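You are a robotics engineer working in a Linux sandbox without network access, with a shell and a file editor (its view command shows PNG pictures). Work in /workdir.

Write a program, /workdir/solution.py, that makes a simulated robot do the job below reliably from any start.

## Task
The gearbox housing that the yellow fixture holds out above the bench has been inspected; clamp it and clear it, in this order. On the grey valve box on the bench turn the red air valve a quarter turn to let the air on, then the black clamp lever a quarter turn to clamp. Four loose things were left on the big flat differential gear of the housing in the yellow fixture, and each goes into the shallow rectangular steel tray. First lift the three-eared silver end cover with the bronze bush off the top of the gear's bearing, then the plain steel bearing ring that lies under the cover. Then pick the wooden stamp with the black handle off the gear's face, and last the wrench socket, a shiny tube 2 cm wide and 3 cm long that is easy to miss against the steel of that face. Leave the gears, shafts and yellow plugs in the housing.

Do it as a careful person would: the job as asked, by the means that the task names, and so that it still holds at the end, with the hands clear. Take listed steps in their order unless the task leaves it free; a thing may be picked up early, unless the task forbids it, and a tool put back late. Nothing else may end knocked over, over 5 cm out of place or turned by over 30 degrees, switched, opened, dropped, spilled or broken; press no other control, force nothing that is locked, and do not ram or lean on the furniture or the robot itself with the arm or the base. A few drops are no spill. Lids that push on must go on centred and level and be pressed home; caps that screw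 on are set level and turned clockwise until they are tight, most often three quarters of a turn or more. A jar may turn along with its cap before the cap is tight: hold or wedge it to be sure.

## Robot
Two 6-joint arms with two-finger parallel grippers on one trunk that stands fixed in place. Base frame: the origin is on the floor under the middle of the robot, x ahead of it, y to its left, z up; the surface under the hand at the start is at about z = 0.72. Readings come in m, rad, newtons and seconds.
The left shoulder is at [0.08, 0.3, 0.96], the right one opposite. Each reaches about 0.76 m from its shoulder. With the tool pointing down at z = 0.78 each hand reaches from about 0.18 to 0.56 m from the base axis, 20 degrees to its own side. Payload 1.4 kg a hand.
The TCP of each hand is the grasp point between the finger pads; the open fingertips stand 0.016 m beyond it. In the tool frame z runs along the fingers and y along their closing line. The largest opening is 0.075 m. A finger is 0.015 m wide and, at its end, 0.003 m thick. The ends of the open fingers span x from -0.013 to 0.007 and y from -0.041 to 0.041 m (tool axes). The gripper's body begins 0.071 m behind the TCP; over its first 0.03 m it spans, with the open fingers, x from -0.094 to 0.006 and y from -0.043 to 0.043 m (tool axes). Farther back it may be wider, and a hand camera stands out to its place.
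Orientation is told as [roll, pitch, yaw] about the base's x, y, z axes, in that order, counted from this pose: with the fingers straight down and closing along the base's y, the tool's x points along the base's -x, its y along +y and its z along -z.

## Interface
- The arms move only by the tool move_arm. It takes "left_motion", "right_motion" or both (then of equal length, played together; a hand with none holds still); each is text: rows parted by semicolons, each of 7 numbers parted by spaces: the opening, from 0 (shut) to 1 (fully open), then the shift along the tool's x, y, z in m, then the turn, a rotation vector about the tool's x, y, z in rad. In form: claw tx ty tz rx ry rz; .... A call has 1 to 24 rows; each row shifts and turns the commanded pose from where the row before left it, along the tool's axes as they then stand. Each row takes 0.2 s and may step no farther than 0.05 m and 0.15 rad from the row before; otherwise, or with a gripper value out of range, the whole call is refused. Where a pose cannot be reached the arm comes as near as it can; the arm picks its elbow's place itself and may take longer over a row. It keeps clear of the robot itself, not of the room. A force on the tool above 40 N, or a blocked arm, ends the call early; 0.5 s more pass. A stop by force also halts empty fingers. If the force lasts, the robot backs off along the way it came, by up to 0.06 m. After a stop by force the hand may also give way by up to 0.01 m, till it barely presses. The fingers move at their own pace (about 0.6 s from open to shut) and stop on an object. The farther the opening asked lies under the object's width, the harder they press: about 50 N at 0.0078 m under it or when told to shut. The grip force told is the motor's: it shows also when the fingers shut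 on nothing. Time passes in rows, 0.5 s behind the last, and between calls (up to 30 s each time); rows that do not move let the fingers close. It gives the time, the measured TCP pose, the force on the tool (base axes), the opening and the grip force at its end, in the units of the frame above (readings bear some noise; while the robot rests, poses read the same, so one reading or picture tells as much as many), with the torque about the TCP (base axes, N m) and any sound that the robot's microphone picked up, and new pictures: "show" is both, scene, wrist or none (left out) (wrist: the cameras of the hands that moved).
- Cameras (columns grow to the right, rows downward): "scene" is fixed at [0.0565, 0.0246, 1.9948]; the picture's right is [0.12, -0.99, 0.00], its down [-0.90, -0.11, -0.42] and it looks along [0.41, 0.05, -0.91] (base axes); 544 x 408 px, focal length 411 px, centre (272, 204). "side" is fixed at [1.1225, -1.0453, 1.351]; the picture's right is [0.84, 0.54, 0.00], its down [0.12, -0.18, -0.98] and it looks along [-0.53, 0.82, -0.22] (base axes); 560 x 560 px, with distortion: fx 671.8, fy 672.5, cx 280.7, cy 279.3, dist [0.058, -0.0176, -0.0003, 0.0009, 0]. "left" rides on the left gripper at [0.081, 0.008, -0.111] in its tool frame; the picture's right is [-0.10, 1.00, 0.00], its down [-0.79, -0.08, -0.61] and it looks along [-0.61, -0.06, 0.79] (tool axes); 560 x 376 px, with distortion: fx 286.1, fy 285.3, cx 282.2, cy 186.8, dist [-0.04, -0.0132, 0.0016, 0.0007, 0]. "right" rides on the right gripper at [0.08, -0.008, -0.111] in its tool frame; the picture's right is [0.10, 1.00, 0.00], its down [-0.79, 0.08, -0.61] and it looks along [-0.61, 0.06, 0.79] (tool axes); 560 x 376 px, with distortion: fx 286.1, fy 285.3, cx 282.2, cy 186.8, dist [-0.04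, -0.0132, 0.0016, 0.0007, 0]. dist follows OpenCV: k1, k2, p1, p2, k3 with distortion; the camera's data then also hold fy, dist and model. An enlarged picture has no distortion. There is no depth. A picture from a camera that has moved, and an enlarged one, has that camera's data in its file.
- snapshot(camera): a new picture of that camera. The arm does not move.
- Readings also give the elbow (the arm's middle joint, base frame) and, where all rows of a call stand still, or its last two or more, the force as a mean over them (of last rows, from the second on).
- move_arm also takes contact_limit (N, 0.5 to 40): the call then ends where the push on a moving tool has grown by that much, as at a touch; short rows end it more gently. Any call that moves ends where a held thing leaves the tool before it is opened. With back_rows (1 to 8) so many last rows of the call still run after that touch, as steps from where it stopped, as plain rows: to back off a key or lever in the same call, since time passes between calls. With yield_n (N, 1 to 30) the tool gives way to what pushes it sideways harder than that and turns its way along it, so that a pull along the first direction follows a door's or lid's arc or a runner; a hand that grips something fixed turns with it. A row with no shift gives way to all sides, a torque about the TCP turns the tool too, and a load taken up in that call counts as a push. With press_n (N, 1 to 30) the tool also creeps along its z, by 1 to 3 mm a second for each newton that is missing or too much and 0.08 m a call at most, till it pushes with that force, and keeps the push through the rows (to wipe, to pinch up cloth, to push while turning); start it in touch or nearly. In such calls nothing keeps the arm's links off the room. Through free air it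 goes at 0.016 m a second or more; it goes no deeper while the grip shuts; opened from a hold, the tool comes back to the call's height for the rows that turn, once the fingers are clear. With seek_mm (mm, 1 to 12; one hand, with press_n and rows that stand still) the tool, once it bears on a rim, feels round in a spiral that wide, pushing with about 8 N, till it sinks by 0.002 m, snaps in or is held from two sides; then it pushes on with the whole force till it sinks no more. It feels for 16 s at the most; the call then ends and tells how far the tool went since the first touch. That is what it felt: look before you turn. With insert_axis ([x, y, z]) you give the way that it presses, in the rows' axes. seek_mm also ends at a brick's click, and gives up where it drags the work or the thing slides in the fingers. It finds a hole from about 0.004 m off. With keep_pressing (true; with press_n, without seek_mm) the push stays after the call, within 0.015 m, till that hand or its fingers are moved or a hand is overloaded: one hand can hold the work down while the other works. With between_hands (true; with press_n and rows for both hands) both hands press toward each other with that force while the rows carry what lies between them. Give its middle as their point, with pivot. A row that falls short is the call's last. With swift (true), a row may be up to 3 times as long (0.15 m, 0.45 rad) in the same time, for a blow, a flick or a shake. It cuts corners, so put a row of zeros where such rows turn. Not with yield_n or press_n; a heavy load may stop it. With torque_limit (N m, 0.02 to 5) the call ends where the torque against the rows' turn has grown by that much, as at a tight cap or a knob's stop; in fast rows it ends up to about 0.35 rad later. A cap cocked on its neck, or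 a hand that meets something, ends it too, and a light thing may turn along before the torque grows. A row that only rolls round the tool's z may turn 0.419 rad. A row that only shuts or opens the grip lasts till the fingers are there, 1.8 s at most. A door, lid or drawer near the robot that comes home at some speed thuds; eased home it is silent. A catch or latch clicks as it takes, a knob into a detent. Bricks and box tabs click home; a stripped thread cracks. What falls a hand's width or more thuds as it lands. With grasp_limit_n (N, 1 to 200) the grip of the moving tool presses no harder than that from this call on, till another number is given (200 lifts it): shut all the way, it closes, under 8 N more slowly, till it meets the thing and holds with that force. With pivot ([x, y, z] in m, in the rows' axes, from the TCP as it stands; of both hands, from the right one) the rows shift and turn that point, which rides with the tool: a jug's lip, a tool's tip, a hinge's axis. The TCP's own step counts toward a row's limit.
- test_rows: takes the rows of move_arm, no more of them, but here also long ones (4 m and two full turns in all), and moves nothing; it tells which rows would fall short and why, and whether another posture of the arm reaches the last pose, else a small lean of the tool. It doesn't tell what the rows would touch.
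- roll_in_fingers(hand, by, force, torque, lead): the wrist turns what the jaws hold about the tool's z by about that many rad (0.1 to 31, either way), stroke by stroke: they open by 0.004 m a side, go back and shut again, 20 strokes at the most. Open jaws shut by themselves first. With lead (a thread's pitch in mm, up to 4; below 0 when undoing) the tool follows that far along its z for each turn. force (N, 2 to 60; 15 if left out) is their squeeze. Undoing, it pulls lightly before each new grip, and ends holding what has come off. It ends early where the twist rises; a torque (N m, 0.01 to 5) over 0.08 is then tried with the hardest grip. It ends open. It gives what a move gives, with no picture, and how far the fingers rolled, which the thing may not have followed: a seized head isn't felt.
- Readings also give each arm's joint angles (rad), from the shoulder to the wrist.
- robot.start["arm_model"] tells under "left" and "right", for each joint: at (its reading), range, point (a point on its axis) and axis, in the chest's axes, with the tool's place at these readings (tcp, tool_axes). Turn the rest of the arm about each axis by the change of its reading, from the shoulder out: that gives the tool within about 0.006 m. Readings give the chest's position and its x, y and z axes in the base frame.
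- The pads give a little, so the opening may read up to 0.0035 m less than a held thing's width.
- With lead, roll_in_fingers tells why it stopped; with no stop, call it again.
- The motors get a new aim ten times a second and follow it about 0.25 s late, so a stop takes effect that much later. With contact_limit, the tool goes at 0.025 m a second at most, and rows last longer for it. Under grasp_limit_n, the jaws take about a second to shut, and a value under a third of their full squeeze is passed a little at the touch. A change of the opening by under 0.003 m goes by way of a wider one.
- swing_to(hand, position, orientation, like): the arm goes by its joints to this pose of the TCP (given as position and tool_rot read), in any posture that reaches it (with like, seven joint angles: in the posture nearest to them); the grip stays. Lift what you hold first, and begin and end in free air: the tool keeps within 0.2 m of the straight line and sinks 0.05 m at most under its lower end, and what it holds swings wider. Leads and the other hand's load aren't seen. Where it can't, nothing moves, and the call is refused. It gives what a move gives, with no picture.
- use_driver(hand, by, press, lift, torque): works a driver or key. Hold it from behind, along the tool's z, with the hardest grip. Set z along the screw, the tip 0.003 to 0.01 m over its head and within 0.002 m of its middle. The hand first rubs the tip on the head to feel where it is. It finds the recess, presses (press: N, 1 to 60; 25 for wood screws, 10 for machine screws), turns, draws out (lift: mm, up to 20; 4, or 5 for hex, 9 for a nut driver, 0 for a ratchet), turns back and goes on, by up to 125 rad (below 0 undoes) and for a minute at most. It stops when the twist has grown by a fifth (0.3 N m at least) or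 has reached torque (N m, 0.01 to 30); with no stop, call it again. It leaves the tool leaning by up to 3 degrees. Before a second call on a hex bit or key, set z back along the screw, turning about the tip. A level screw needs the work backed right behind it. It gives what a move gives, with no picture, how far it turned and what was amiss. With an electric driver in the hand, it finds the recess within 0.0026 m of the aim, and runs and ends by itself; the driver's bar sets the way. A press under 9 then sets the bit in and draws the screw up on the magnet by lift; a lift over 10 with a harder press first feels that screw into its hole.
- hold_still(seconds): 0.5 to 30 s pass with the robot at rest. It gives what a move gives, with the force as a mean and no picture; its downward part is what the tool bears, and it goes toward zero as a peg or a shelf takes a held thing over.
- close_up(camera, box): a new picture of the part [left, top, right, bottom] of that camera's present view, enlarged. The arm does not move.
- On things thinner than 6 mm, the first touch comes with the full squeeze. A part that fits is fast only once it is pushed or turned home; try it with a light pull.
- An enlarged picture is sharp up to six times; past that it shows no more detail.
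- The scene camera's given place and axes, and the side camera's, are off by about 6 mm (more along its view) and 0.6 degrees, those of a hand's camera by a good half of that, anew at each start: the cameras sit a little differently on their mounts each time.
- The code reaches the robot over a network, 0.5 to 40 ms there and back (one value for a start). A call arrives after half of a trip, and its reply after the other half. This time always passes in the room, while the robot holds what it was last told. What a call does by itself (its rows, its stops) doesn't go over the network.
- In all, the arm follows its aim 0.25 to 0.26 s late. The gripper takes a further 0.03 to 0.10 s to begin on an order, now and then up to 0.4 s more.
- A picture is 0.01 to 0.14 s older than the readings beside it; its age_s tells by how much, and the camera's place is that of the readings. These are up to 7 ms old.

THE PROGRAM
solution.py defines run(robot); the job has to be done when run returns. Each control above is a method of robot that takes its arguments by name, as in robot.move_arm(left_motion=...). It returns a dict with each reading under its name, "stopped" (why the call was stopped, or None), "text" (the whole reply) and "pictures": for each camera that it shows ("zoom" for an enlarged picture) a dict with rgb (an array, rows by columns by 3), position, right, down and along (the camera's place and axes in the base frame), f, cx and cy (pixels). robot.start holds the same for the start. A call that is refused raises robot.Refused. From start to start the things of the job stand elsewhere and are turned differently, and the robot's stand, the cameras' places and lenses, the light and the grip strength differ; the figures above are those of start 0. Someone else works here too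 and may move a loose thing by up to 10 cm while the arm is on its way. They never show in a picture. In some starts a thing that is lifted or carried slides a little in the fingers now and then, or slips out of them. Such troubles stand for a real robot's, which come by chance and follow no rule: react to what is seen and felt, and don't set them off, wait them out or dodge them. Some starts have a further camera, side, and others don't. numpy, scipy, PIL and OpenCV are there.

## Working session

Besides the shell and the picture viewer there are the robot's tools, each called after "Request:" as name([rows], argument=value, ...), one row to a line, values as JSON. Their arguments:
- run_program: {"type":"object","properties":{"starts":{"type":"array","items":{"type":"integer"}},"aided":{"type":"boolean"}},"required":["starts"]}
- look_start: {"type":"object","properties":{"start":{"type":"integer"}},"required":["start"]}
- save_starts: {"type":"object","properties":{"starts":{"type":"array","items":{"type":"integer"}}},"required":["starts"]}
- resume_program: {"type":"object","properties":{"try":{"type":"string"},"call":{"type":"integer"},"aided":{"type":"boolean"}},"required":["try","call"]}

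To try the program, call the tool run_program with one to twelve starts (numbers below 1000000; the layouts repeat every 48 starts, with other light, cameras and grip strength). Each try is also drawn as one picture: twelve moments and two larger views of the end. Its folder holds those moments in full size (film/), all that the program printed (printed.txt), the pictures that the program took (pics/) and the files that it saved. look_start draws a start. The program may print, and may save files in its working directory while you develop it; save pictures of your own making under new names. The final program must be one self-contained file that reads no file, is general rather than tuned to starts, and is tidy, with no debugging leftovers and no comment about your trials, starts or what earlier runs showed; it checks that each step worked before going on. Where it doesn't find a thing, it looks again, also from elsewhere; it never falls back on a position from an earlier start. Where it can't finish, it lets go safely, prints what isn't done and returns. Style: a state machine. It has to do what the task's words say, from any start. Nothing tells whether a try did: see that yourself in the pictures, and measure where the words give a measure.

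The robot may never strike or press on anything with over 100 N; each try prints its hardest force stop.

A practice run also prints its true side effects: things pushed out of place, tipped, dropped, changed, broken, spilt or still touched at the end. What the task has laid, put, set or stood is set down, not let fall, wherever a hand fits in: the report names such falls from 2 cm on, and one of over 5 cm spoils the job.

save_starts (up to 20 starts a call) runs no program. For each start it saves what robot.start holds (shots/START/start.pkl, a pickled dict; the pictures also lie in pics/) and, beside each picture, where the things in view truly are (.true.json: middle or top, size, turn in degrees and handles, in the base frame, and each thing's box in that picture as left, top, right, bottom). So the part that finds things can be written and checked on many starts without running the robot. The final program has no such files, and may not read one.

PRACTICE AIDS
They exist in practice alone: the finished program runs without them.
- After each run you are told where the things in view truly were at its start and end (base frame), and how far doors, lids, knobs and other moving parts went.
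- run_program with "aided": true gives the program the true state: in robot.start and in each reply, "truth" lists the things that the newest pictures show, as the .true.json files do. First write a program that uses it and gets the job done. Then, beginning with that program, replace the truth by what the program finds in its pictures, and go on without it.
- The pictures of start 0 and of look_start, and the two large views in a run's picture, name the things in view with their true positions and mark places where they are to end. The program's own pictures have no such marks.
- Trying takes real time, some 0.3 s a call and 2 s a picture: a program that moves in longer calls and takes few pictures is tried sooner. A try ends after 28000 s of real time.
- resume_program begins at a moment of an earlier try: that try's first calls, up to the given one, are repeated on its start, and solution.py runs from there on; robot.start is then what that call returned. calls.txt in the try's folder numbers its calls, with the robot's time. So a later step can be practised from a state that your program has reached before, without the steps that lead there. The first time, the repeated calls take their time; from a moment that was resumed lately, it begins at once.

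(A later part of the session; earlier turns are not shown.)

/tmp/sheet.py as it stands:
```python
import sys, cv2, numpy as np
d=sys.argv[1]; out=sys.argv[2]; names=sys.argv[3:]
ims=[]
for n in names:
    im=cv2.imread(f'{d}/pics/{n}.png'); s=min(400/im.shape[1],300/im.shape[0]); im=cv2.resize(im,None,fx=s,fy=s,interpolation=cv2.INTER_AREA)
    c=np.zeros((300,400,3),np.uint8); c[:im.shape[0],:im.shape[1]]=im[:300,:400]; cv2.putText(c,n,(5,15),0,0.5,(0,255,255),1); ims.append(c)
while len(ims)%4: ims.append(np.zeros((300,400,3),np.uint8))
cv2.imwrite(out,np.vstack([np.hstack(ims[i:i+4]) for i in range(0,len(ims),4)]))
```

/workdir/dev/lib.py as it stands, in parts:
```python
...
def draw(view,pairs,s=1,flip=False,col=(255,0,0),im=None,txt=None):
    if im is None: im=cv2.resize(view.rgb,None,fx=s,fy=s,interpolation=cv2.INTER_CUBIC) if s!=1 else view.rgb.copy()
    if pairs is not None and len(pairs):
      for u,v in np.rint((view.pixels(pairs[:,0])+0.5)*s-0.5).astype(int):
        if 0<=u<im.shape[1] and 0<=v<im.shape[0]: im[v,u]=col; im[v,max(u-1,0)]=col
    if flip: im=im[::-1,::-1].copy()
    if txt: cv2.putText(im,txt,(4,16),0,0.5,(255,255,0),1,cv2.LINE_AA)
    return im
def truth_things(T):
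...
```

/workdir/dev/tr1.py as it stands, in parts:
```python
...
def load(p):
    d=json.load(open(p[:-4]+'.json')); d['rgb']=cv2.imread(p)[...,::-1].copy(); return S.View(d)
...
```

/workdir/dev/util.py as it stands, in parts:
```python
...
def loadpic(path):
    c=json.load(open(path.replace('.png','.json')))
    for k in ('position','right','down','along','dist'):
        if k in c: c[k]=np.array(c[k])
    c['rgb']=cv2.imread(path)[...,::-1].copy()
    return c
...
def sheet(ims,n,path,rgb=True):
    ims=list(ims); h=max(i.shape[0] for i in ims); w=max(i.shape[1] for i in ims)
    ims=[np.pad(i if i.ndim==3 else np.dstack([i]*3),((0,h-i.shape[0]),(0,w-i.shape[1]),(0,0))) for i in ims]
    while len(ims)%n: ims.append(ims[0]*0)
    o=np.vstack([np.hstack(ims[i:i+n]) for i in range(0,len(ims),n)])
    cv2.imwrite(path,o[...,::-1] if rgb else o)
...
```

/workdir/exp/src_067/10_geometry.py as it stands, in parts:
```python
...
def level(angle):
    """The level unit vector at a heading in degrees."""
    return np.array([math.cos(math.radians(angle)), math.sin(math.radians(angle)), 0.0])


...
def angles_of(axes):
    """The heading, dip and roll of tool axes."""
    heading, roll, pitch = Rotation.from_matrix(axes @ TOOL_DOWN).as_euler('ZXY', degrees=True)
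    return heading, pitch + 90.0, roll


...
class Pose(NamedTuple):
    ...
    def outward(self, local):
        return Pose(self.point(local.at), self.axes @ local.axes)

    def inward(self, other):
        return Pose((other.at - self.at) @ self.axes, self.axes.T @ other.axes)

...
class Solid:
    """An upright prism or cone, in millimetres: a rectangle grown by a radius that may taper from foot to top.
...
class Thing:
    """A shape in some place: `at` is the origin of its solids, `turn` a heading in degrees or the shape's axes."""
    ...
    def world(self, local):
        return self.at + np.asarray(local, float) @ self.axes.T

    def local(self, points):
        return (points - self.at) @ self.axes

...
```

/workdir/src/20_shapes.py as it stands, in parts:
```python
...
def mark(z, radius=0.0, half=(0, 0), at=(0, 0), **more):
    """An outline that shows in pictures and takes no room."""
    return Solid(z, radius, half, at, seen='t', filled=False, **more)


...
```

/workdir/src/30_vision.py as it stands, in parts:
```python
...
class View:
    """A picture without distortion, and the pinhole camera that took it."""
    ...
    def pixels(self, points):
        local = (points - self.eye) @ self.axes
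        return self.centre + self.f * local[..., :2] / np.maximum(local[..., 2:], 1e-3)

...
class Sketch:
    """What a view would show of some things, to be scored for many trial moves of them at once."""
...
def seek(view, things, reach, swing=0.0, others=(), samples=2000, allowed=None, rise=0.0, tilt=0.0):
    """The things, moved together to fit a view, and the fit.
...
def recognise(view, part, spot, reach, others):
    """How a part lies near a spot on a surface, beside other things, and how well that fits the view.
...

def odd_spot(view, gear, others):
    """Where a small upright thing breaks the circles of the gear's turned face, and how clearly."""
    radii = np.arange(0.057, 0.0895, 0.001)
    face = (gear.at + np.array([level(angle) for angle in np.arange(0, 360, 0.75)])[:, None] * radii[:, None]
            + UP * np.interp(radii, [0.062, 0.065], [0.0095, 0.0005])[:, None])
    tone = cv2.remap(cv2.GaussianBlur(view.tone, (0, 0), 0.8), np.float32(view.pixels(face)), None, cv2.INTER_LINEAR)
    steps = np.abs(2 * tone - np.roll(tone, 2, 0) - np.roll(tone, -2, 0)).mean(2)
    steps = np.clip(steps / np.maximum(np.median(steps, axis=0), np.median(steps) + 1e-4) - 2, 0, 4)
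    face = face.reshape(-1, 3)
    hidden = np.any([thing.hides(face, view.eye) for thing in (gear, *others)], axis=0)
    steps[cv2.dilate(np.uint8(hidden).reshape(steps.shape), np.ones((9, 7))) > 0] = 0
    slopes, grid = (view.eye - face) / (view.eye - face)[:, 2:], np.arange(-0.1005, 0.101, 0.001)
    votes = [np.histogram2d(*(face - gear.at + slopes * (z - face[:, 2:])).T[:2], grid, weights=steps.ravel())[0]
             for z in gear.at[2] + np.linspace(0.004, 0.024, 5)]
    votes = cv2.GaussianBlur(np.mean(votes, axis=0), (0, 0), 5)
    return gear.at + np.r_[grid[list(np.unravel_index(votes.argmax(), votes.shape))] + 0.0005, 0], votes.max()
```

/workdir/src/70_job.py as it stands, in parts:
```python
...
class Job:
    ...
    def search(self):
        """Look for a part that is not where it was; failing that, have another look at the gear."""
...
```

```bash
cd /workdir && sed -n 278,306p runs/074_start2010/calls.txt | tr '\n' ';'; ls runs/076_start2010/pics | grep png; python /tmp/sheet.py runs/076_start2010 /tmp/s1.png $(ls runs/076_start2010/pics | grep png | sed 's/.png//' | grep -v scene| grep -v side | tail -4)
```

```text
278 473.7 s snapshot;279 473.8 s close_up;280 475.0 s hold_still;281 475.1 s snapshot;282 476.7 s move_arm;283 477.8 s hold_still;284 477.8 s snapshot;285 487.2 s move_arm;286 488.9 s move_arm;287 490.0 s hold_still;288 490.0 s snapshot;289 492.3 s move_arm;290 493.3 s hold_still;291 493.4 s snapshot;292 495.6 s move_arm;293 496.6 s move_arm;294 497.5 s move_arm;295 498.5 s move_arm;296 499.4 s move_arm;297 501.0 s move_arm;298 502.3 s move_arm;299 503.2 s move_arm;300 504.2 s move_arm;301 505.1 s move_arm;302 506.1 s move_arm;303 507.1 s move_arm;304 511.2 s move_arm;305 513.4 s move_arm;306 513.4 s snapshot;366_scene.png
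367_zoom.png
368_left.png
369_side.png
370_zoom.png
372_zoom.png
```

View /tmp/s1.png

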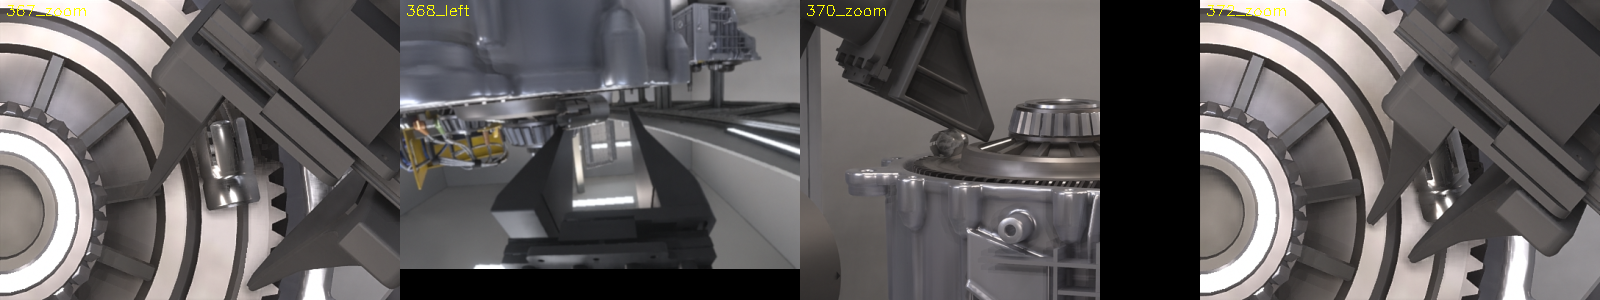

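Request:
resume_program(try="074_start2010", call=296, aided=true)

```text
start 2010: the program ran to its end; ended at 501 s after 7 calls; force stops 0; side effects: socket is still touched; picture: runs/077_start2010/film.png
truly, at the start (base frame, m): red air valve middle [0.63, -0.146, 0.794], turned to 0.0 degrees (shut 0.0, open 90.0); black clamp lever middle [0.646, -0.255, 0.794], turned to 90.0 degrees (shut 0.0, open 90.0); bearing end cover middle [0.68, 0.246, 1.227], turned -90.0 degrees; steel drip tray middle [0.408, -0.075, 0.732], turned 56.0 degrees; bearing outer ring middle [0.677, 0.249, 1.209], turned -90.0 degrees; inspection stamp middle [0.608, 0.208, 1.195], turned -59.0 degrees; socket middle [0.615, 0.29, 1.175], turned -90.0 degrees; taper roller bearing middle [0.61, 0.31, 0.735], turned -90.0 degrees; taper roller bearing middle [0.61, 0.23, 0.735], turned -60.0 degrees; taper roller bearing middle [0.61, 0.15, 0.735], turned -30.0 degrees; blue parts tray middle [0.66, 0.19, 0.729], turned -90.0 degrees; taper roller bearing middle [0.61, 0.07, 0.735], turned 0.0 degrees; differential gear middle [0.677, 0.249, 1.111], turned -39.0 degrees; plugs drawer middle [0.436, -0.07, 0.597], slid to 0.0 (shut 0.0, open 0.36); short-pinion output shaft middle [0.732, 0.135, 1.082], turned -22.0 degrees; gauge plunger middle [0.69, -0.63, 0.801], slid to -0.0 (shut 0.0, open 0.037)
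truly, at the end (base frame, m): red air valve middle [0.646, -0.13, 0.794], turned to 90.0 degrees (shut 0.0, open 90.0); black clamp lever middle [0.63, -0.271, 0.794], turned to -0.0 degrees (shut 0.0, open 90.0); bearing end cover middle [0.434, -0.113, 0.745], turned -1.0 degrees; steel drip tray middle [0.408, -0.075, 0.732], turned 56.0 degrees; bearing outer ring middle [0.388, -0.026, 0.732], turned -89.0 degrees; inspection stamp middle [0.334, -0.073, 0.758], turned -77.0 degrees; socket middle [0.615, 0.297, 1.176], turned -85.0 degrees; differential gear middle [0.677, 0.249, 1.111], turned -39.0 degrees; wide-gear output shaft middle [0.808, 0.261, 1.079], turned -5.0 degrees; short-pinion output shaft middle [0.732, 0.135, 1.082], turned -22.0 degrees; gearbox housing middle [0.756, 0.218, 1.061], turned -39.0 degrees; input shaft middle [0.836, 0.173, 1.125], turned 12.0 degrees; yellow dust plug middle [0.907, 0.227, 1.151], turned -66.0 degrees; yellow dust plug middle [0.793, 0.053, 1.151], turned -66.0 degrees; yellow clamp jaw middle [0.954, 0.12, 1.191], slid to 0.0007 (shut -0.003, open 0.04); bolts drawer middle [0.436, -0.57, 0.597], slid to 0.0 (shut 0.0, open 0.36)
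truly, parts that move: red air valve turns from 0 (shut) to 90 (open) degrees: 0 at the start, 0 to 90 on the way, 90 at the end; black clamp lever turns from 0 (shut) to 90 (open) degrees: 90 at the start, -0 to 90 on the way, -0 at the end; plugs drawer slides from 0 (shut) to 360 (open) mm: 0 at the start, 0 to 0 on the way, 0 at the end; gauge plunger slides from 0 (shut) to 37 (open) mm: -0 at the start, -0 to -0 on the way, -0 at the end; bronze bush slides from 0 (shut) to 11 (open) mm: 0 at the start, 0 to 0 on the way, 0 at the end; yellow clamp jaw slides from -3 (shut) to 40 (open) mm: 0.7 at the start, 0.7 to 0.7 on the way, 0.7 at the end; bolts drawer slides from 0 (shut) to 360 (open) mm: 0 at the start, 0 to 0 on the way, 0 at the end
start {'left_position': [0.6013, 0.3144, 1.2122], 'left_tool_rot': [0.183, -1.337, -0.836], 'left_grip_width': 0.042, 'left_contact_force': [4.9, 1.7, 5.8]}
[([0.613, 0.29, 1.176], 9)]
shut {'left_position': [0.6002, 0.3157, 1.2085], 'left_tool_rot': [0.131, -1.323, -0.775], 'left_grip_width': 0.015, 'left_contact_force': [-4.1, -0.5, -1.6]}
[([0.615, 0.297, 1.176], 17)]
```

```bash
cd /workdir && cp dev/final_074.py solution.py; python - <<'E'
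import cv2,glob,numpy as np
fs=[f for f in sorted(glob.glob('runs/077_start2010/pics/*.png')) if 'scene' not in f and 'side' not in f]
print(fs)
ims=[cv2.imread(f) for f in fs[:3]]
ims=[cv2.resize(i,None,fx=408/i.shape[0],fy=408/i.shape[0])[:408] for i in ims]
a=np.hstack(ims)
ims=[cv2.imread('runs/074_start2010/pics/%s_left.png'%n)[::-1,::-1] for n in (320,324,327)]
b=np.hstack(ims); w=max(a.shape[1],b.shape[1])
cv2.imwrite('/tmp/s1.png',np.vstack([np.pad(x,((0,0),(0,w-x.shape[1]),(0,0))) for x in (a,b)]))
E
for n in 324 327; do python -c "
import json;c=json.load(open('runs/074_start2010/pics/${n}_left.json'));print(c['position'],c['along'])"; done
```

```text
['runs/077_start2010/pics/340_zoom.png', 'runs/077_start2010/pics/341_left.png', 'runs/077_start2010/pics/343_zoom.png', 'runs/077_start2010/pics/345_zoom.png']
[0.4857, 0.4297, 1.1691] [0.6399, -0.6558, 0.4005]
[0.5044, 0.4144, 1.1713] [0.6509, -0.6488, 0.3944]
```

View /tmp/s1.png

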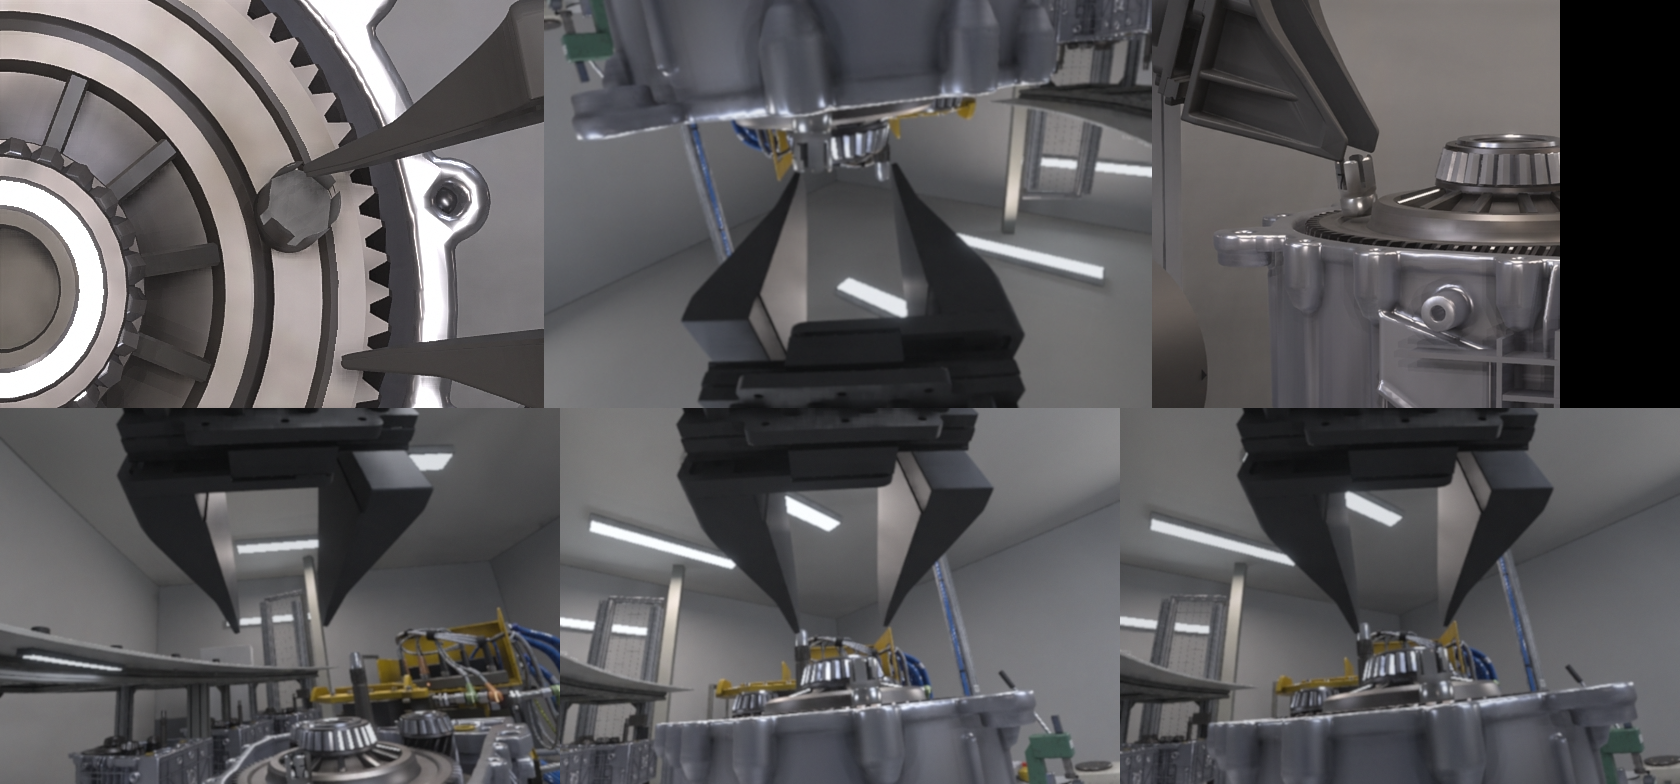

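```bash
cd /workdir/dev && export PYTHONPATH=.:$PYTHONPATH && python - <<'E'
from lib import *
R='../runs/074_start2010/pics/'
c=loadpic('../runs/077_start2010/pics/341_left.png'); v=View(c)
tool=Pose(np.array([0.6013, 0.3144, 1.2122]),Rotation.from_euler('xyz',[0.183, -1.337, -0.836]).as_matrix()@TOOL_DOWN)
mount=tool.inward(Pose(v.eye,v.axes)); print(mount.at, angles_of(tool.axes))
inv=mount.inward(Pose(np.zeros(3),np.eye(3)))
ims=[]
for f in (R+'324_left.png',R+'327_left.png','../runs/077_start2010/pics/341_left.png'):
    v=View(loadpic(f)); t=Pose(v.eye,v.axes).outward(inv)
    print(f[-12:],t.at*1000,np.round(angles_of(t.axes),1), 'lateral',(t.at@level(-41+90))*1000,'along',t.at@level(-41)*1000)
    ims.append(cv2.resize(v.rgb[40:220,180:420][::-1,::-1],None,fx=2.3,fy=2.3,interpolation=cv2.INTER_CUBIC))
sheet(ims,3,'/tmp/s1.png')
E
tail -22 ../runs/075_start2010/moves.txt | head -3 >/dev/null; grep -E "^\[(48|49)" ../runs/075_start2010/moves.txt | cut -c1-200
```

```text
[ 0.0804  0.0076 -0.111 ] (np.float64(-37.69332656492488), np.float64(13.17973624025808), np.float64(2.416293637449963))
324_left.png [ 575.1057  338.9832 1220.3041] [-41.1  13.8   2.1] lateral 633.137184534 along 211.6447783720361
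327_left.png [ 595.3089  324.7076 1221.6549] [-40.3  14.2   2.3] lateral 635.6177407291771 along 236.25796799131138
341_left.png [ 601.3  314.4 1212.2] [-37.7  13.2   2.4] lateral 631.7689861540315 along 247.54191187333743
[481.6] left 6 cmd [ 578.4  336.8 1223. ] read-cmd [ 1.   2.4 -1.5] [-0.4  0.2 -0. ] F [-4.7 -2.1 -5.7] T [-0.03, -0.06, -0.02] w 41.6 [-0.33, 0.55, 0.0, 0.62, 0.85, 0.58, -0.43] []
[484.9] left 4 cmd [ 590.8  320.9 1226.7] read-cmd [-1.   2.3  5. ] [ 0.3 -1.1 -0. ] F [-4.9 -1.3 -4.6] T [0.12, -0.08, -0.07] w 41.6 [-0.28, 0.61, 0.0, 0.49, 0.88, 0.63, -0.4] []
[488.2] left 5 cmd [ 608.3  309.6 1206.3] read-cmd [ 0.6  2.2 -2.5] [-0.2  0.7 -0.2] F [9.8 3.2 6.9] T [0.02, 0.06, -0.05] w 41.6 [-0.24, 0.57, 0.0, 0.69, 0.71, 0.67, -0.35] []
[489.1] left 2 cmd [ 609.4  308.2 1210.6] read-cmd [ 1.2  3.4 -4. ] [-0.1  0.9  0.4] F [1.1 1.3 0.4] T [0.02, 0.05, 0.04] w 41.6 [-0.24, 0.56, 0.0, 0.7, 0.68, 0.66, -0.34] []
[490.1] left 2 cmd [ 609.1  306.6 1212.3] read-cmd [ 2.8  3.6 -7.1] [-0.1  0.9  0.4] F [6.4 1.5 2.9] T [0.03, 0.07, 0.03] w 41.6 [-0.24, 0.56, 0.0, 0.72, 0.66, 0.65, -0.34] []
[491.1] left 2 cmd [ 609.   305.1 1214.6] read-cmd [ 2.4  3.9 -7.3] [-0.2  1.1  0.5] F [-0.9 -0.8 -2.9] T [-0.01, 0.01, 0.05] w 41.6 [-0.24, 0.56, 0.0, 0.72, 0.65, 0.64, -0.34] []
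[492.2] left 3 cmd [ 618.8  296.1 1212.5] read-cmd [-3.3  1.6  6.5] [ 0.4 -1.  -0.3] F [0.7 1.2 1.6] T [-0.04, 0.03, -0.03] w 41.6 [-0.21, 0.57, 0.0, 0.68, 0.64, 0.68, -0.33] []
[493.3] left 2 cmd [ 617.6  299.5 1205.3] read-cmd [-1.8  1.9  2.8] [ 0.1 -0.2 -0.1] F [-10.3  -3.1  -7.4] T [-0.01, -0.03, 0.01] w 41.6 [-0.21, 0.58, 0.0, 0.67, 0.69, 0.72, -0.33] []
[494.2] left 2 cmd [ 616.8  302.9 1199.5] read-cmd [-1.   1.5 -1.1] [-0.1  0.3 -0.1] F [ 1.   0.3 -0.5] T [0.0, -0.03, 0.01] w 41.6 [-0.21, 0.58, 0.0, 0.68, 0.71, 0.75, -0.33] []
[495.2] left 2 cmd [ 618.2  302.3 1202.6] read-cmd [-1.9  1.9  1.9] [0.1 0.1 0.2] F [-4.6 -2.  -3.1] T [0.0, -0.04, 0.02] w 41.6 [-0.21, 0.58, 0.0, 0.66, 0.71, 0.75, -0.33] []
[496.3] left 2 cmd [ 617.3  302.8 1200.5] read-cmd [ 0.2  3.3 -0.5] [-0.1  0.   0.2] F [9.1 2.  7.1] T [0.0, 0.1, 0.06] w 41.6 [-0.22, 0.58, 0.0, 0.68, 0.7, 0.75, -0.32] []
[497.7] left 3 cmd [ 617.3  302.8 1200.5] read-cmd [-1.1  1.7  1.5] [-0.1  0.1  0.2] F [-5.  -1.2  0.2] T [0.03, -0.07, -0.03] w 22.8 [-0.21, 0.58, 0.0, 0.67, 0.71, 0.75, -0.32] []
[498.8] left 3 cmd [ 617.3  302.8 1200.5] read-cmd [-1.1  1.7  1.5] [-0.1  0.1  0.2] F [-4.7 -1.1 -0.5] T [0.0, -0.05, -0.02] w 22.8 [-0.21, 0.58, 0.0, 0.67, 0.71, 0.75, -0.32] []
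```

View /tmp/s1.png

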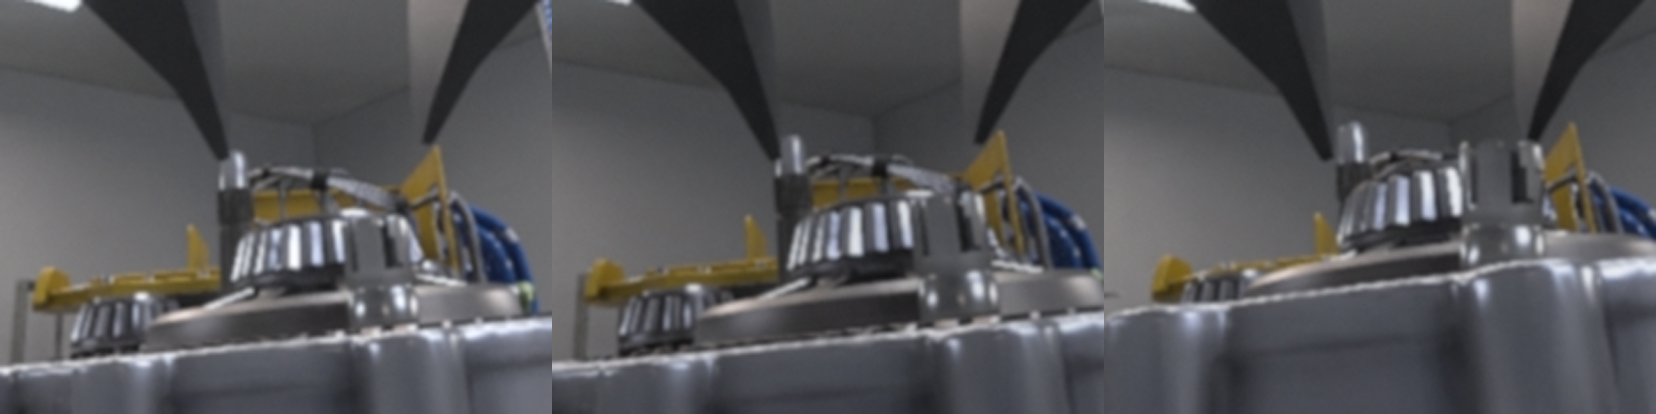

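```bash
cd /workdir && python - <<'E'
import cv2,numpy as np
cv2.imwrite('/tmp/s1.png',np.hstack([cv2.imread('runs/075_start2010/d00%d.jpg'%k) for k in (2,3)]))
E
grep -h -A1 "seek other7 \[2\]" runs/0[5-7]*/log.txt | grep -v "^--" | sed -E 's/.*moved (\[.*\]) e ([0-9.]+).*/\1 \2/' | paste - - | awk '{print}' | python -c "
import sys,re,numpy as np
R=[]
for l in sys.stdin:
    m=re.findall(r'\[([^\]]*)\] ([0-9.]+)',l)
    if len(m)==2: R.append((float(m[0][1]),round(np.linalg.norm([float(x) for x in m[1][0].split()]),1),float(m[1][1])))
R.sort(); print(len(R)); print([tuple(map(float,r)) for r in R[:25]]); print(np.percentile(np.array(R),[5,25,50,75,95,100],axis=0))
"
```

```text
112
[(0.24, 7.7, 0.56), (0.26, 5.6, 0.57), (0.29, 2.4, 0.58), (0.29, 2.5, 0.63), (0.29, 2.6, 0.62), (0.29, 4.1, 0.4), (0.31, 1.8, 0.61), (0.31, 2.3, 0.61), (0.31, 2.3, 0.66), (0.33, 2.1, 0.66), (0.33, 2.2, 0.67), (0.33, 2.9, 0.43), (0.33, 4.3, 0.45), (0.34, 1.7, 0.65), (0.34, 1.8, 0.66), (0.34, 1.9, 0.67), (0.34, 2.1, 0.68), (0.34, 2.9, 0.69), (0.34, 3.4, 0.34), (0.34, 4.0, 0.48), (0.35, 3.0, 0.69), (0.35, 3.2, 0.69), (0.35, 3.2, 0.69), (0.35, 3.3, 0.44), (0.35, 4.1, 0.62)]
[[0.301  0.9    0.4665]
 [0.3675 1.3    0.62  ]
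 [0.41   2.1    0.69  ]
 [0.45   3.325  0.72  ]
 [0.48   4.2    0.7645]
 [0.5    7.7    0.79  ]]
```

View /tmp/s1.png

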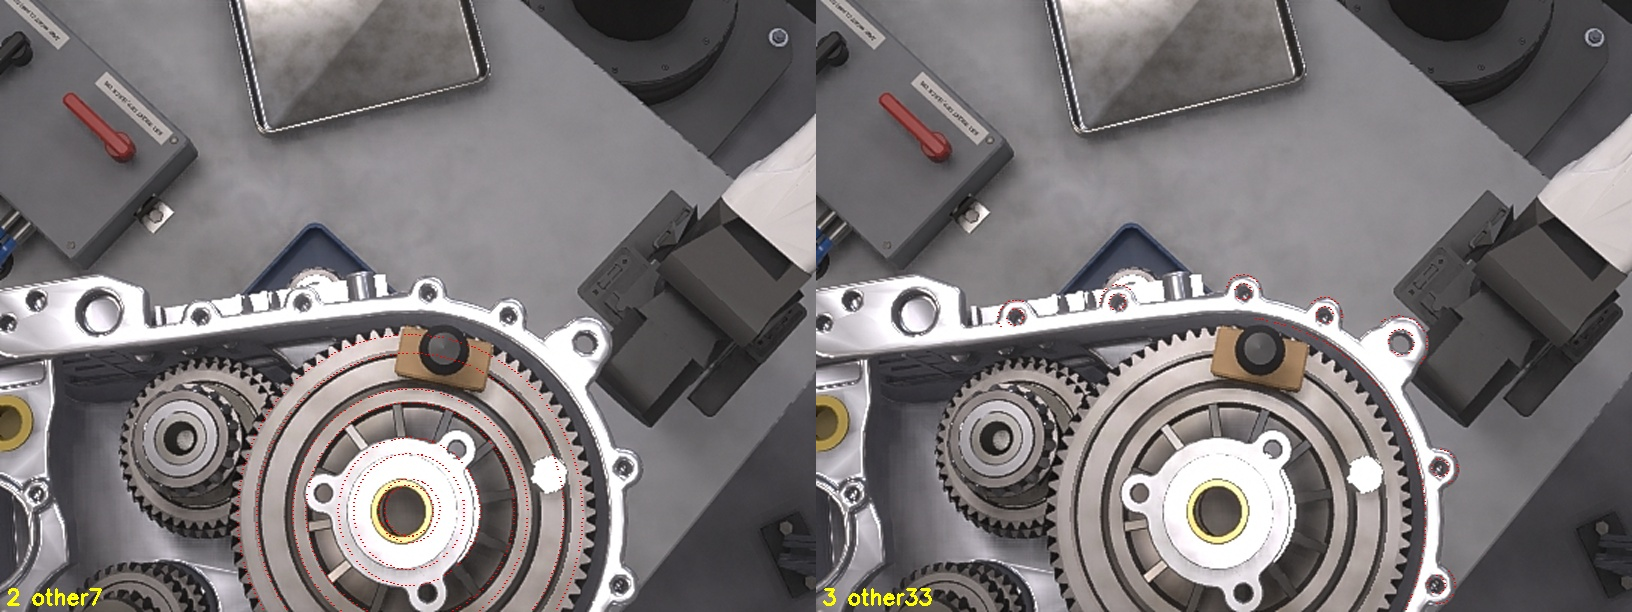

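```bash
cd /workdir/dev && export PYTHONPATH=.:$PYTHONPATH && cat > mksock.py <<'E'
from lib import *
import os,re,sys
from multiprocessing import Pool
def one(d):
    st=int(d.split('start')[1]); S,T=load(st%48); th=truth_things(T); got=[]
    for f in sorted(glob.glob(d+'/pics/*_zoom.json')):
        p=json.load(open(f)); eye=np.array(p['position']); ax=np.stack([p[k] for k in ('right','down','along')],1)
        im=None
        w,h=p.get('width',544),p.get('height',408)
        ray=ax@np.array([(w/2-p['cx'])/p['f'],(h/2-p['cy'])/p['f'],1]); c=eye+ray*(FACE_Z-eye[2])/ray[2]; r=np.linalg.norm(c-eye)*h/2/p['f']
        if np.linalg.norm(c-th['gear'].at)<0.11 and 0.115<r<0.145: got.append(f)
    if len(got)<4: return None
    f=got[-1] if '074_start2010' not in d else d+'/pics/315_zoom.json'
    v=View(loadpic(f[:-4]+'png'))
    (g,),fit=seek(v,[th['gear']],0.03,3,samples=4000)
    sock=g.world(th['gear'].local(th['socket'].at))
    return dict(f=f[:-4]+'png',st=st,gear=g.at,yaw=g.yaw,socket=sock,e=fit.edges)
ds=[];seen=set()
for d in sorted(glob.glob('../runs/0*_start*'))[::-1]:
    st=int(d.split('start')[1]); k=int(d.split('/')[2][:3])
    if st in seen or k<30 or k>74: continue
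    if len(glob.glob(d+'/pics/*_zoom.json'))>8: seen.add(st); ds.append(d)
with Pool(2) as p: out=[o for o in p.map(one,ds) if o]
pickle.dump(out,open('sock.pkl','wb')); print(len(ds),len(out),np.percentile([o['e'] for o in out],[0,5,50]))
E
time python mksock.py; cat ../runs/074_start2010/pics/315_zoom.json | head -c 600
cat > so2.py <<'E'
from lib import *
D=pickle.load(open('sock.pkl','rb')); R=[]
for o in D:
    v=View(loadpic(o['f'])); g=Thing(GEAR+HOUSING,o['gear'],o['yaw'])
    at,c=odd_spot(v,g,[]); e=(at-o['socket'])*1000; el=np.degrees(np.arcsin((v.eye-g.at)[2]/np.linalg.norm(v.eye-g.at)))
    R.append((round(np.linalg.norm(e),1),o['st'],round(c,1),round(el)))
R.sort(reverse=True); print([tuple(map(float,r)) for r in R[:30]]); print(np.percentile([r[0] for r in R],[25,50,75,90]))
E
python so2.py
```

```text
60 60 [0.3053 0.3669 0.4808]
{"position": [0.666, 0.2589, 1.9943], "right": [-0.6724, 0.7402, 0.0], "down": [0.7121, 0.6468, -0.2729], "along": [-0.202, -0.1835, -0.962], "f": 1306.7, "cx": 282.5, "cy": -67.6, "age_s": 0.03}[(151.4, 7023.0, 0.5, 56.0), (142.5, 7012.0, 0.7, 64.0), (131.4, 7027.0, 0.6, 80.0), (130.7, 7022.0, 0.9, 70.0), (128.0, 7029.0, 0.7, 65.0), (121.7, 7030.0, 0.6, 67.0), (119.8, 7053.0, 0.6, 51.0), (117.0, 7024.0, 0.6, 48.0), (103.8, 7041.0, 0.6, 73.0), (101.1, 7039.0, 0.8, 73.0), (88.6, 7033.0, 0.7, 86.0), (74.3, 7010.0, 0.6, 62.0), (9.8, 2010.0, 2.3, 89.0), (9.6, 2014.0, 2.3, 63.0), (9.0, 2005.0, 2.7, 80.0), (8.4, 2036.0, 2.7, 62.0), (8.2, 2032.0, 2.7, 78.0), (8.0, 2020.0, 2.4, 83.0), (8.0, 2004.0, 2.6, 83.0), (7.7, 2016.0, 2.8, 75.0), (7.6, 2046.0, 2.1, 57.0), (7.2, 2028.0, 2.5, 65.0), (7.1, 2045.0, 2.7, 63.0), (7.0, 2009.0, 2.6, 72.0), (7.0, 2007.0, 2.9, 71.0), (6.8, 2015.0, 2.6, 66.0), (6.4, 2024.0, 2.9, 73.0), (6.4, 2012.0, 2.9, 63.0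), (6.3, 2023.0, 2.6, 58.0), (6.1, 2040.0, 2.8, 68.0)]
[  2.675   6.05    8.55  119.99 ]
real	0m11.636s
user	0m19.544s
sys	0m1.086s
```

```bash
cd /workdir/dev && export PYTHONPATH=.:$PYTHONPATH && sed -i "s|f=got\[-1\] if '074|f=got[-2] if os.path.exists(d+'/log.txt') else got[-1] if '074|" mksock.py && python mksock.py && cat > so2.py <<'E'
from lib import *
import sys
D=pickle.load(open('sock.pkl','rb')); R=[]; ims=[]
for o in D:
    v=View(loadpic(o['f'])); g=Thing(GEAR+HOUSING,o['gear'],o['yaw'])
    at,c=odd_spot(v,g,[]); e=(at-o['socket'])*1000; el=np.degrees(np.arcsin((v.eye-g.at)[2]/np.linalg.norm(v.eye-g.at)))
    im=draw(v,Sketch(v,[Thing(SOCKET,o['socket'])]).pairs,2,col=(0,255,0)); im=draw(v,Sketch(v,[Thing(SOCKET,at)]).pairs,2,im=im)
    u,w=(v.pixels(o['socket']+UP*0.014)*2).astype(int); im=np.pad(im,((80,80),(80,80),(0,0)))[w:w+160,u:u+160].copy()
    cv2.putText(im,'%d %.1f'%(o['st'],np.linalg.norm(e)),(2,12),0,0.45,(255,255,0),1)
    R.append((round(np.linalg.norm(e),1),o['st'],round(c,1),round(el),im))
R.sort(key=lambda r:-r[0]); print(np.percentile([r[0] for r in R],[25,50,75,90,100])); sheet([r[4] for r in R],10,'/tmp/s1.png')
E
python so2.py
```

```text
60 60 [0.3053 0.3668 0.4797]
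[2.275 5.05  7.    8.22  9.8  ]
```

View /tmp/s1.png

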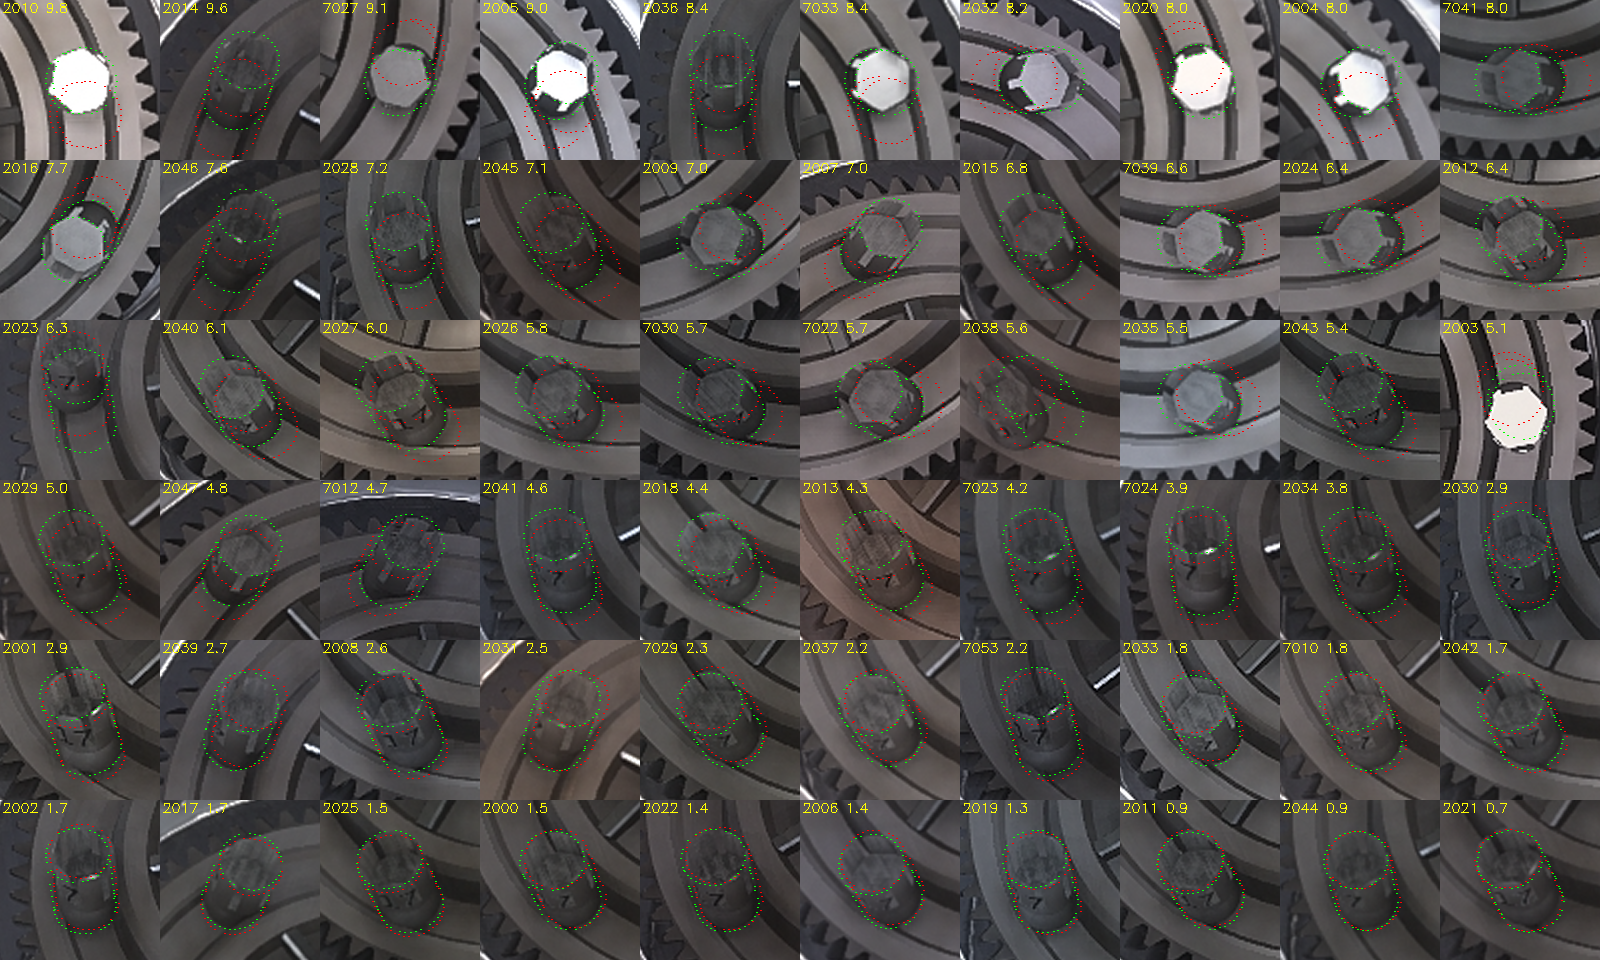

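```bash
cd /workdir/dev && export PYTHONPATH=.:$PYTHONPATH && cat > so3.py <<'E'
from lib import *
import inspect
D=[o for o in pickle.load(open('sock.pkl','rb')) if o['st'] not in (2023,2038,2003)]
src=open('../src/30_vision.py').read(); src=src[src.index('def odd_spot'):]
V=[(View(loadpic(o['f'])),Thing(GEAR+HOUSING,o['gear'],o['yaw'])) for o in D]
def rep(tag,E,C=None):
    E=np.linalg.norm(E,axis=1)*1000; k=np.argsort(-E)[:4]
    print(tag,np.percentile(E,[50,75,90,100]).round(1),[(D[i]['st'],round(float(E[i]),1)) for i in k],'' if C is None else np.percentile(C,[0,10,50]).round(2),flush=True)
for s in (5,7,8,9,11):
    exec(src.replace('(0, 0), 5)','(0, 0), %d)'%s))
    A=[odd_spot(v,g,[]) for v,g in V]; rep('blur %d'%s,[a[0]-o['socket'] for a,o in zip(A,D)],[a[1] for a in A])
    if s in (5,9):
        for name,shape in (('fts',SOCKET),('mid',SOCKET+[mark(14,9)]),('r10',[Solid((0,28),10)]),('r9',[Solid((0,28),9)])):
            F=[seek(v,[Thing(shape,a[0])],0.009 if s==5 else 0.005) for a,(v,g) in zip(A,V)]
            rep('  seek '+name,[f[0][0].at-o['socket'] for f,o in zip(F,D)],[f[1].edges for f in F])
E
python so3.py
```

```text
blur 5 [4.8 7.  8.3 9.8] [(2010, 9.8), (2014, 9.6), (7027, 9.1), (2005, 9.0)] [2.09 2.36 2.66]
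  seek fts [ 0.9  1.5  2.3 20. ] [(2046, 20.0), (2001, 3.9), (7053, 3.1), (2022, 2.9)] [0.18 0.25 0.35]
  seek mid [ 1.1  2.3  4.  10. ] [(2046, 10.0), (2031, 8.0), (2047, 5.8), (2032, 4.6)] [0.2  0.23 0.31]
  seek r10 [1.4 2.5 5.1 9.7] [(2047, 9.7), (2032, 6.1), (2035, 5.4), (2005, 5.3)] [0.19 0.24 0.33]
  seek r9 [ 0.9  1.7  2.4 20.1] [(2046, 20.1), (2001, 4.2), (2029, 2.7), (2013, 2.6)] [0.19 0.26 0.41]
blur 7 [2.8 3.9 4.9 7.7] [(2010, 7.7), (2016, 5.5), (7027, 5.3), (2014, 5.2)] [1.68 1.97 2.21]
blur 8 [2.6 3.3 4.  6.9] [(2010, 6.9), (2045, 4.8), (2041, 4.6), (2016, 4.2)] [1.57 1.8  2.  ]
blur 9 [2.3 3.1 4.  4.8] [(2010, 4.8), (2041, 4.6), (2045, 4.5), (7023, 4.2)] [1.44 1.64 1.82]
  seek fts [1.  1.7 2.2 3.8] [(2001, 3.8), (7053, 3.0), (7033, 2.9), (2022, 2.8)] [0.2  0.26 0.35]
  seek mid [1.1 2.3 4.1 8. ] [(2031, 8.0), (2017, 7.6), (2007, 6.2), (2032, 4.9)] [0.2  0.24 0.31]
  seek r10 [1.3 2.  3.5 6.1] [(2032, 6.1), (2004, 5.3), (7022, 5.1), (2005, 4.9)] [0.2  0.24 0.32]
  seek r9 [1.  1.6 2.2 4.2] [(2001, 4.2), (2013, 2.6), (2034, 2.5), (7033, 2.5)] [0.2  0.28 0.41]
blur 11 [2.3 2.8 3.3 4.1] [(2041, 4.1), (7024, 3.9), (2036, 3.7), (2045, 3.5)] [1.19 1.34 1.48]
```

```bash
cd /workdir/dev && export PYTHONPATH=.:$PYTHONPATH && cat > so4.py <<'E'
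from lib import *
import os
D=[o for o in pickle.load(open('sock.pkl','rb'))]
src=open('../src/30_vision.py').read(); src=src[src.index('def odd_spot'):]
exec(src.replace('(0, 0), 5)','(0, 0), 9)'))
B=[]
for o in D:
    d=os.path.dirname(o['f'])
    if os.path.exists(d+'/../log.txt'):
        p0=json.load(open(o['f'][:-3]+'json'))
        fs=[f for f in sorted(glob.glob(d+'/*_zoom.json')) if json.load(open(f))['cx']==p0['cx']]
        B.append(odd_spot(View(loadpic(fs[-1][:-4]+'png')),Thing(GEAR+HOUSING,o['gear'],o['yaw']),[])[1])
print('bare',np.round(sorted(B),2))
o=[o for o in D if o['st']==2010][0]
for f in sorted(glob.glob('../runs/075_start2010/pics/*_zoom.png'))[-4:]:
    v=View(loadpic(f)); print(f[-12:],v.f,odd_spot(v,Thing(GEAR+HOUSING,o['gear'],o['yaw']),[])[1] if v.f>1200 else '')
L=[dict(o,f='../runs/074_start2010/pics/%d_zoom.png'%n,st=-n) for n in (344,366,392,415,438,465,490)]
class P: shape=SOCKET; rests=[(90,0)]; leans=[]
ims=[];R=[]
for o in L+D:
    v,g=View(loadpic(o['f'])),Thing(GEAR+HOUSING,o['gear'],o['yaw'])
    at,c=odd_spot(v,g,[]); (s,),fit=seek(v,[Thing(SOCKET,at)],0.005)
    t,e=recognise(v,P,at,0.009,[g])
    R.append((o['st'],round(float(c),2),round(float(fit.edges),2),round(float(e),2)))
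    if o['st']<0 or e>fit.edges:
        im=draw(v,Sketch(v,[t]).pairs,2,col=(0,255,0)); u,w=(v.pixels(at+UP*0.014)*2).astype(int); im=np.pad(im,((80,80),(80,80),(0,0)))[w:w+160,u:u+160].copy()
        cv2.putText(im,'%d %.2f %.2f'%(o['st'],fit.edges,e),(2,12),0,0.45,(255,255,0),1); ims.append(im)
print(R[:7]); print(sorted(R[7:],key=lambda r:r[2]-r[3])[:20]); sheet(ims[:30],10,'/tmp/s1.png')
E
python so4.py
```

```text
bare [0.26 0.32 0.36 0.36 0.38 0.39 0.39 0.4  0.4  0.44 0.51 0.57]
306_zoom.png 1693.9 0.0
325_zoom.png 1306.7 1.509362874279226
353_zoom.png 1693.9 0.0
354_zoom.png 1306.7 0.7257888938096351
[(-344, 2.12, 0.21, 0.61), (-366, 1.81, 0.13, 0.28), (-392, 1.23, 0.23, 0.34), (-415, 1.54, 0.28, 0.31), (-438, 0.95, 0.18, 0.5), (-465, 1.33, 0.18, 0.41), (-490, 0.75, 0.21, 0.56)]
[(2046, 1.54, 0.26, 0.41), (2044, 1.7, 0.28, 0.4), (2002, 1.73, 0.31, 0.41), (7012, 1.66, 0.26, 0.34), (2001, 2.0, 0.21, 0.29), (2034, 1.75, 0.27, 0.34), (2022, 1.74, 0.31, 0.38), (2021, 1.91, 0.2, 0.27), (7023, 1.78, 0.3, 0.37), (2031, 1.79, 0.28, 0.34), (2041, 1.68, 0.29, 0.34), (2023, 1.81, 0.31, 0.36), (2013, 1.9, 0.24, 0.28), (2032, 1.81, 0.37, 0.41), (2014, 1.61, 0.32, 0.35), (2033, 2.0, 0.42, 0.44), (2035, 1.98, 0.37, 0.39), (2003, 1.49, 0.43, 0.45), (2019, 1.69, 0.28, 0.3), (2018, 1.92, 0.36, 0.37)]
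```

View /tmp/s1.png

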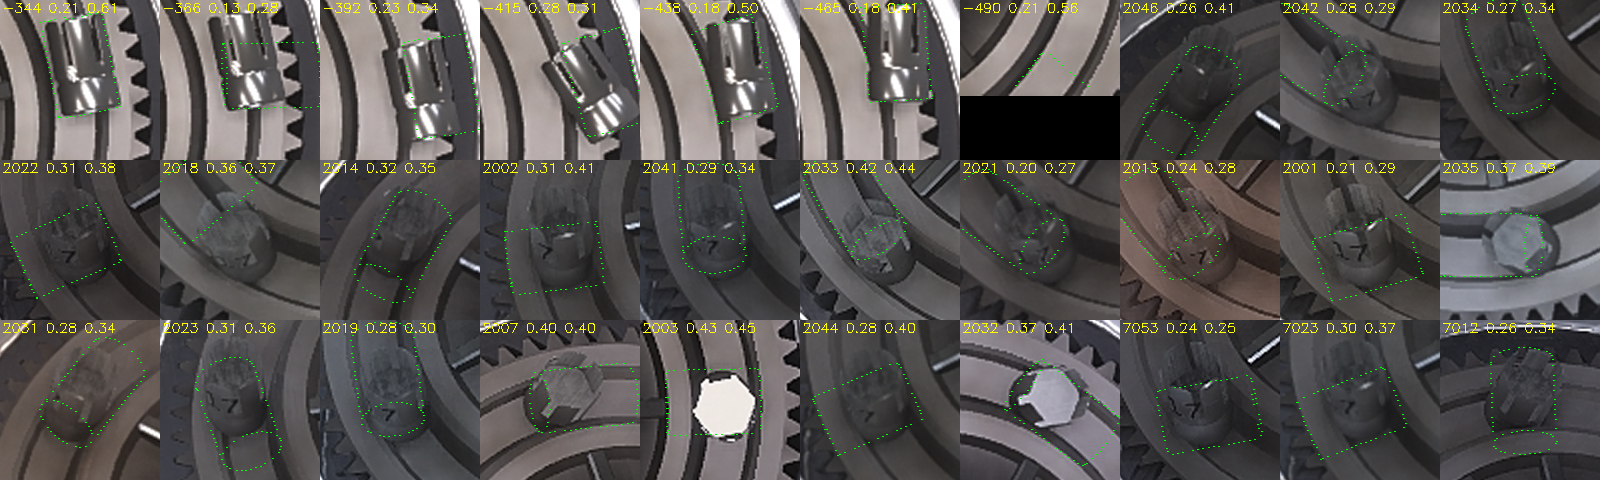

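```bash
cd /workdir && python - <<'E'
import glob,re,collections
C=collections.Counter(); n=0
for f in sorted(glob.glob('runs/0[3-9]*/log.txt')):
    st=None;n+=1
    for l in open(f):
        m=re.search(r'STATE (\S+) (.*) real',l)
        if m: st=m.groups()
        if 'TROUBLE' in l and ('left the' in l): C[st]+=1
print(n); 
for k,v in sorted(C.items()): print(k,v)
E
cat runs/07[0-4]*/printed.txt | sort | sed -E 's/row [0-9]+/row/' | sort | uniq -c | sort -rn | head -20
```

```text
203
('draw_nearer', 'end cover') 1
('lay_down', 'bearing ring') 10
('lay_down', 'end cover') 11
('lift', 'bearing ring') 5
('lift', 'end cover') 4
     48 All done.
     12 Setback: the left arm stopped in row (left hand): the held thing left the tool; the commanded pose is now the measured one.
      8 Setback: the fingers did not get the socket.
      6 Setback: the tray is not in sight.
      2 Setback: the left hand does not recognise what is before it.
      1 Setback: there is no room to take up the bearing ring.
      1 Setback: the socket is not where it was.
      1 Setback: the fingers did not get the bearing ring.
      1 Setback: the bearing ring is not where it was.
      1 Not done: the socket.
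      1 Not done: the bearing ring, the stamp, the socket.
```

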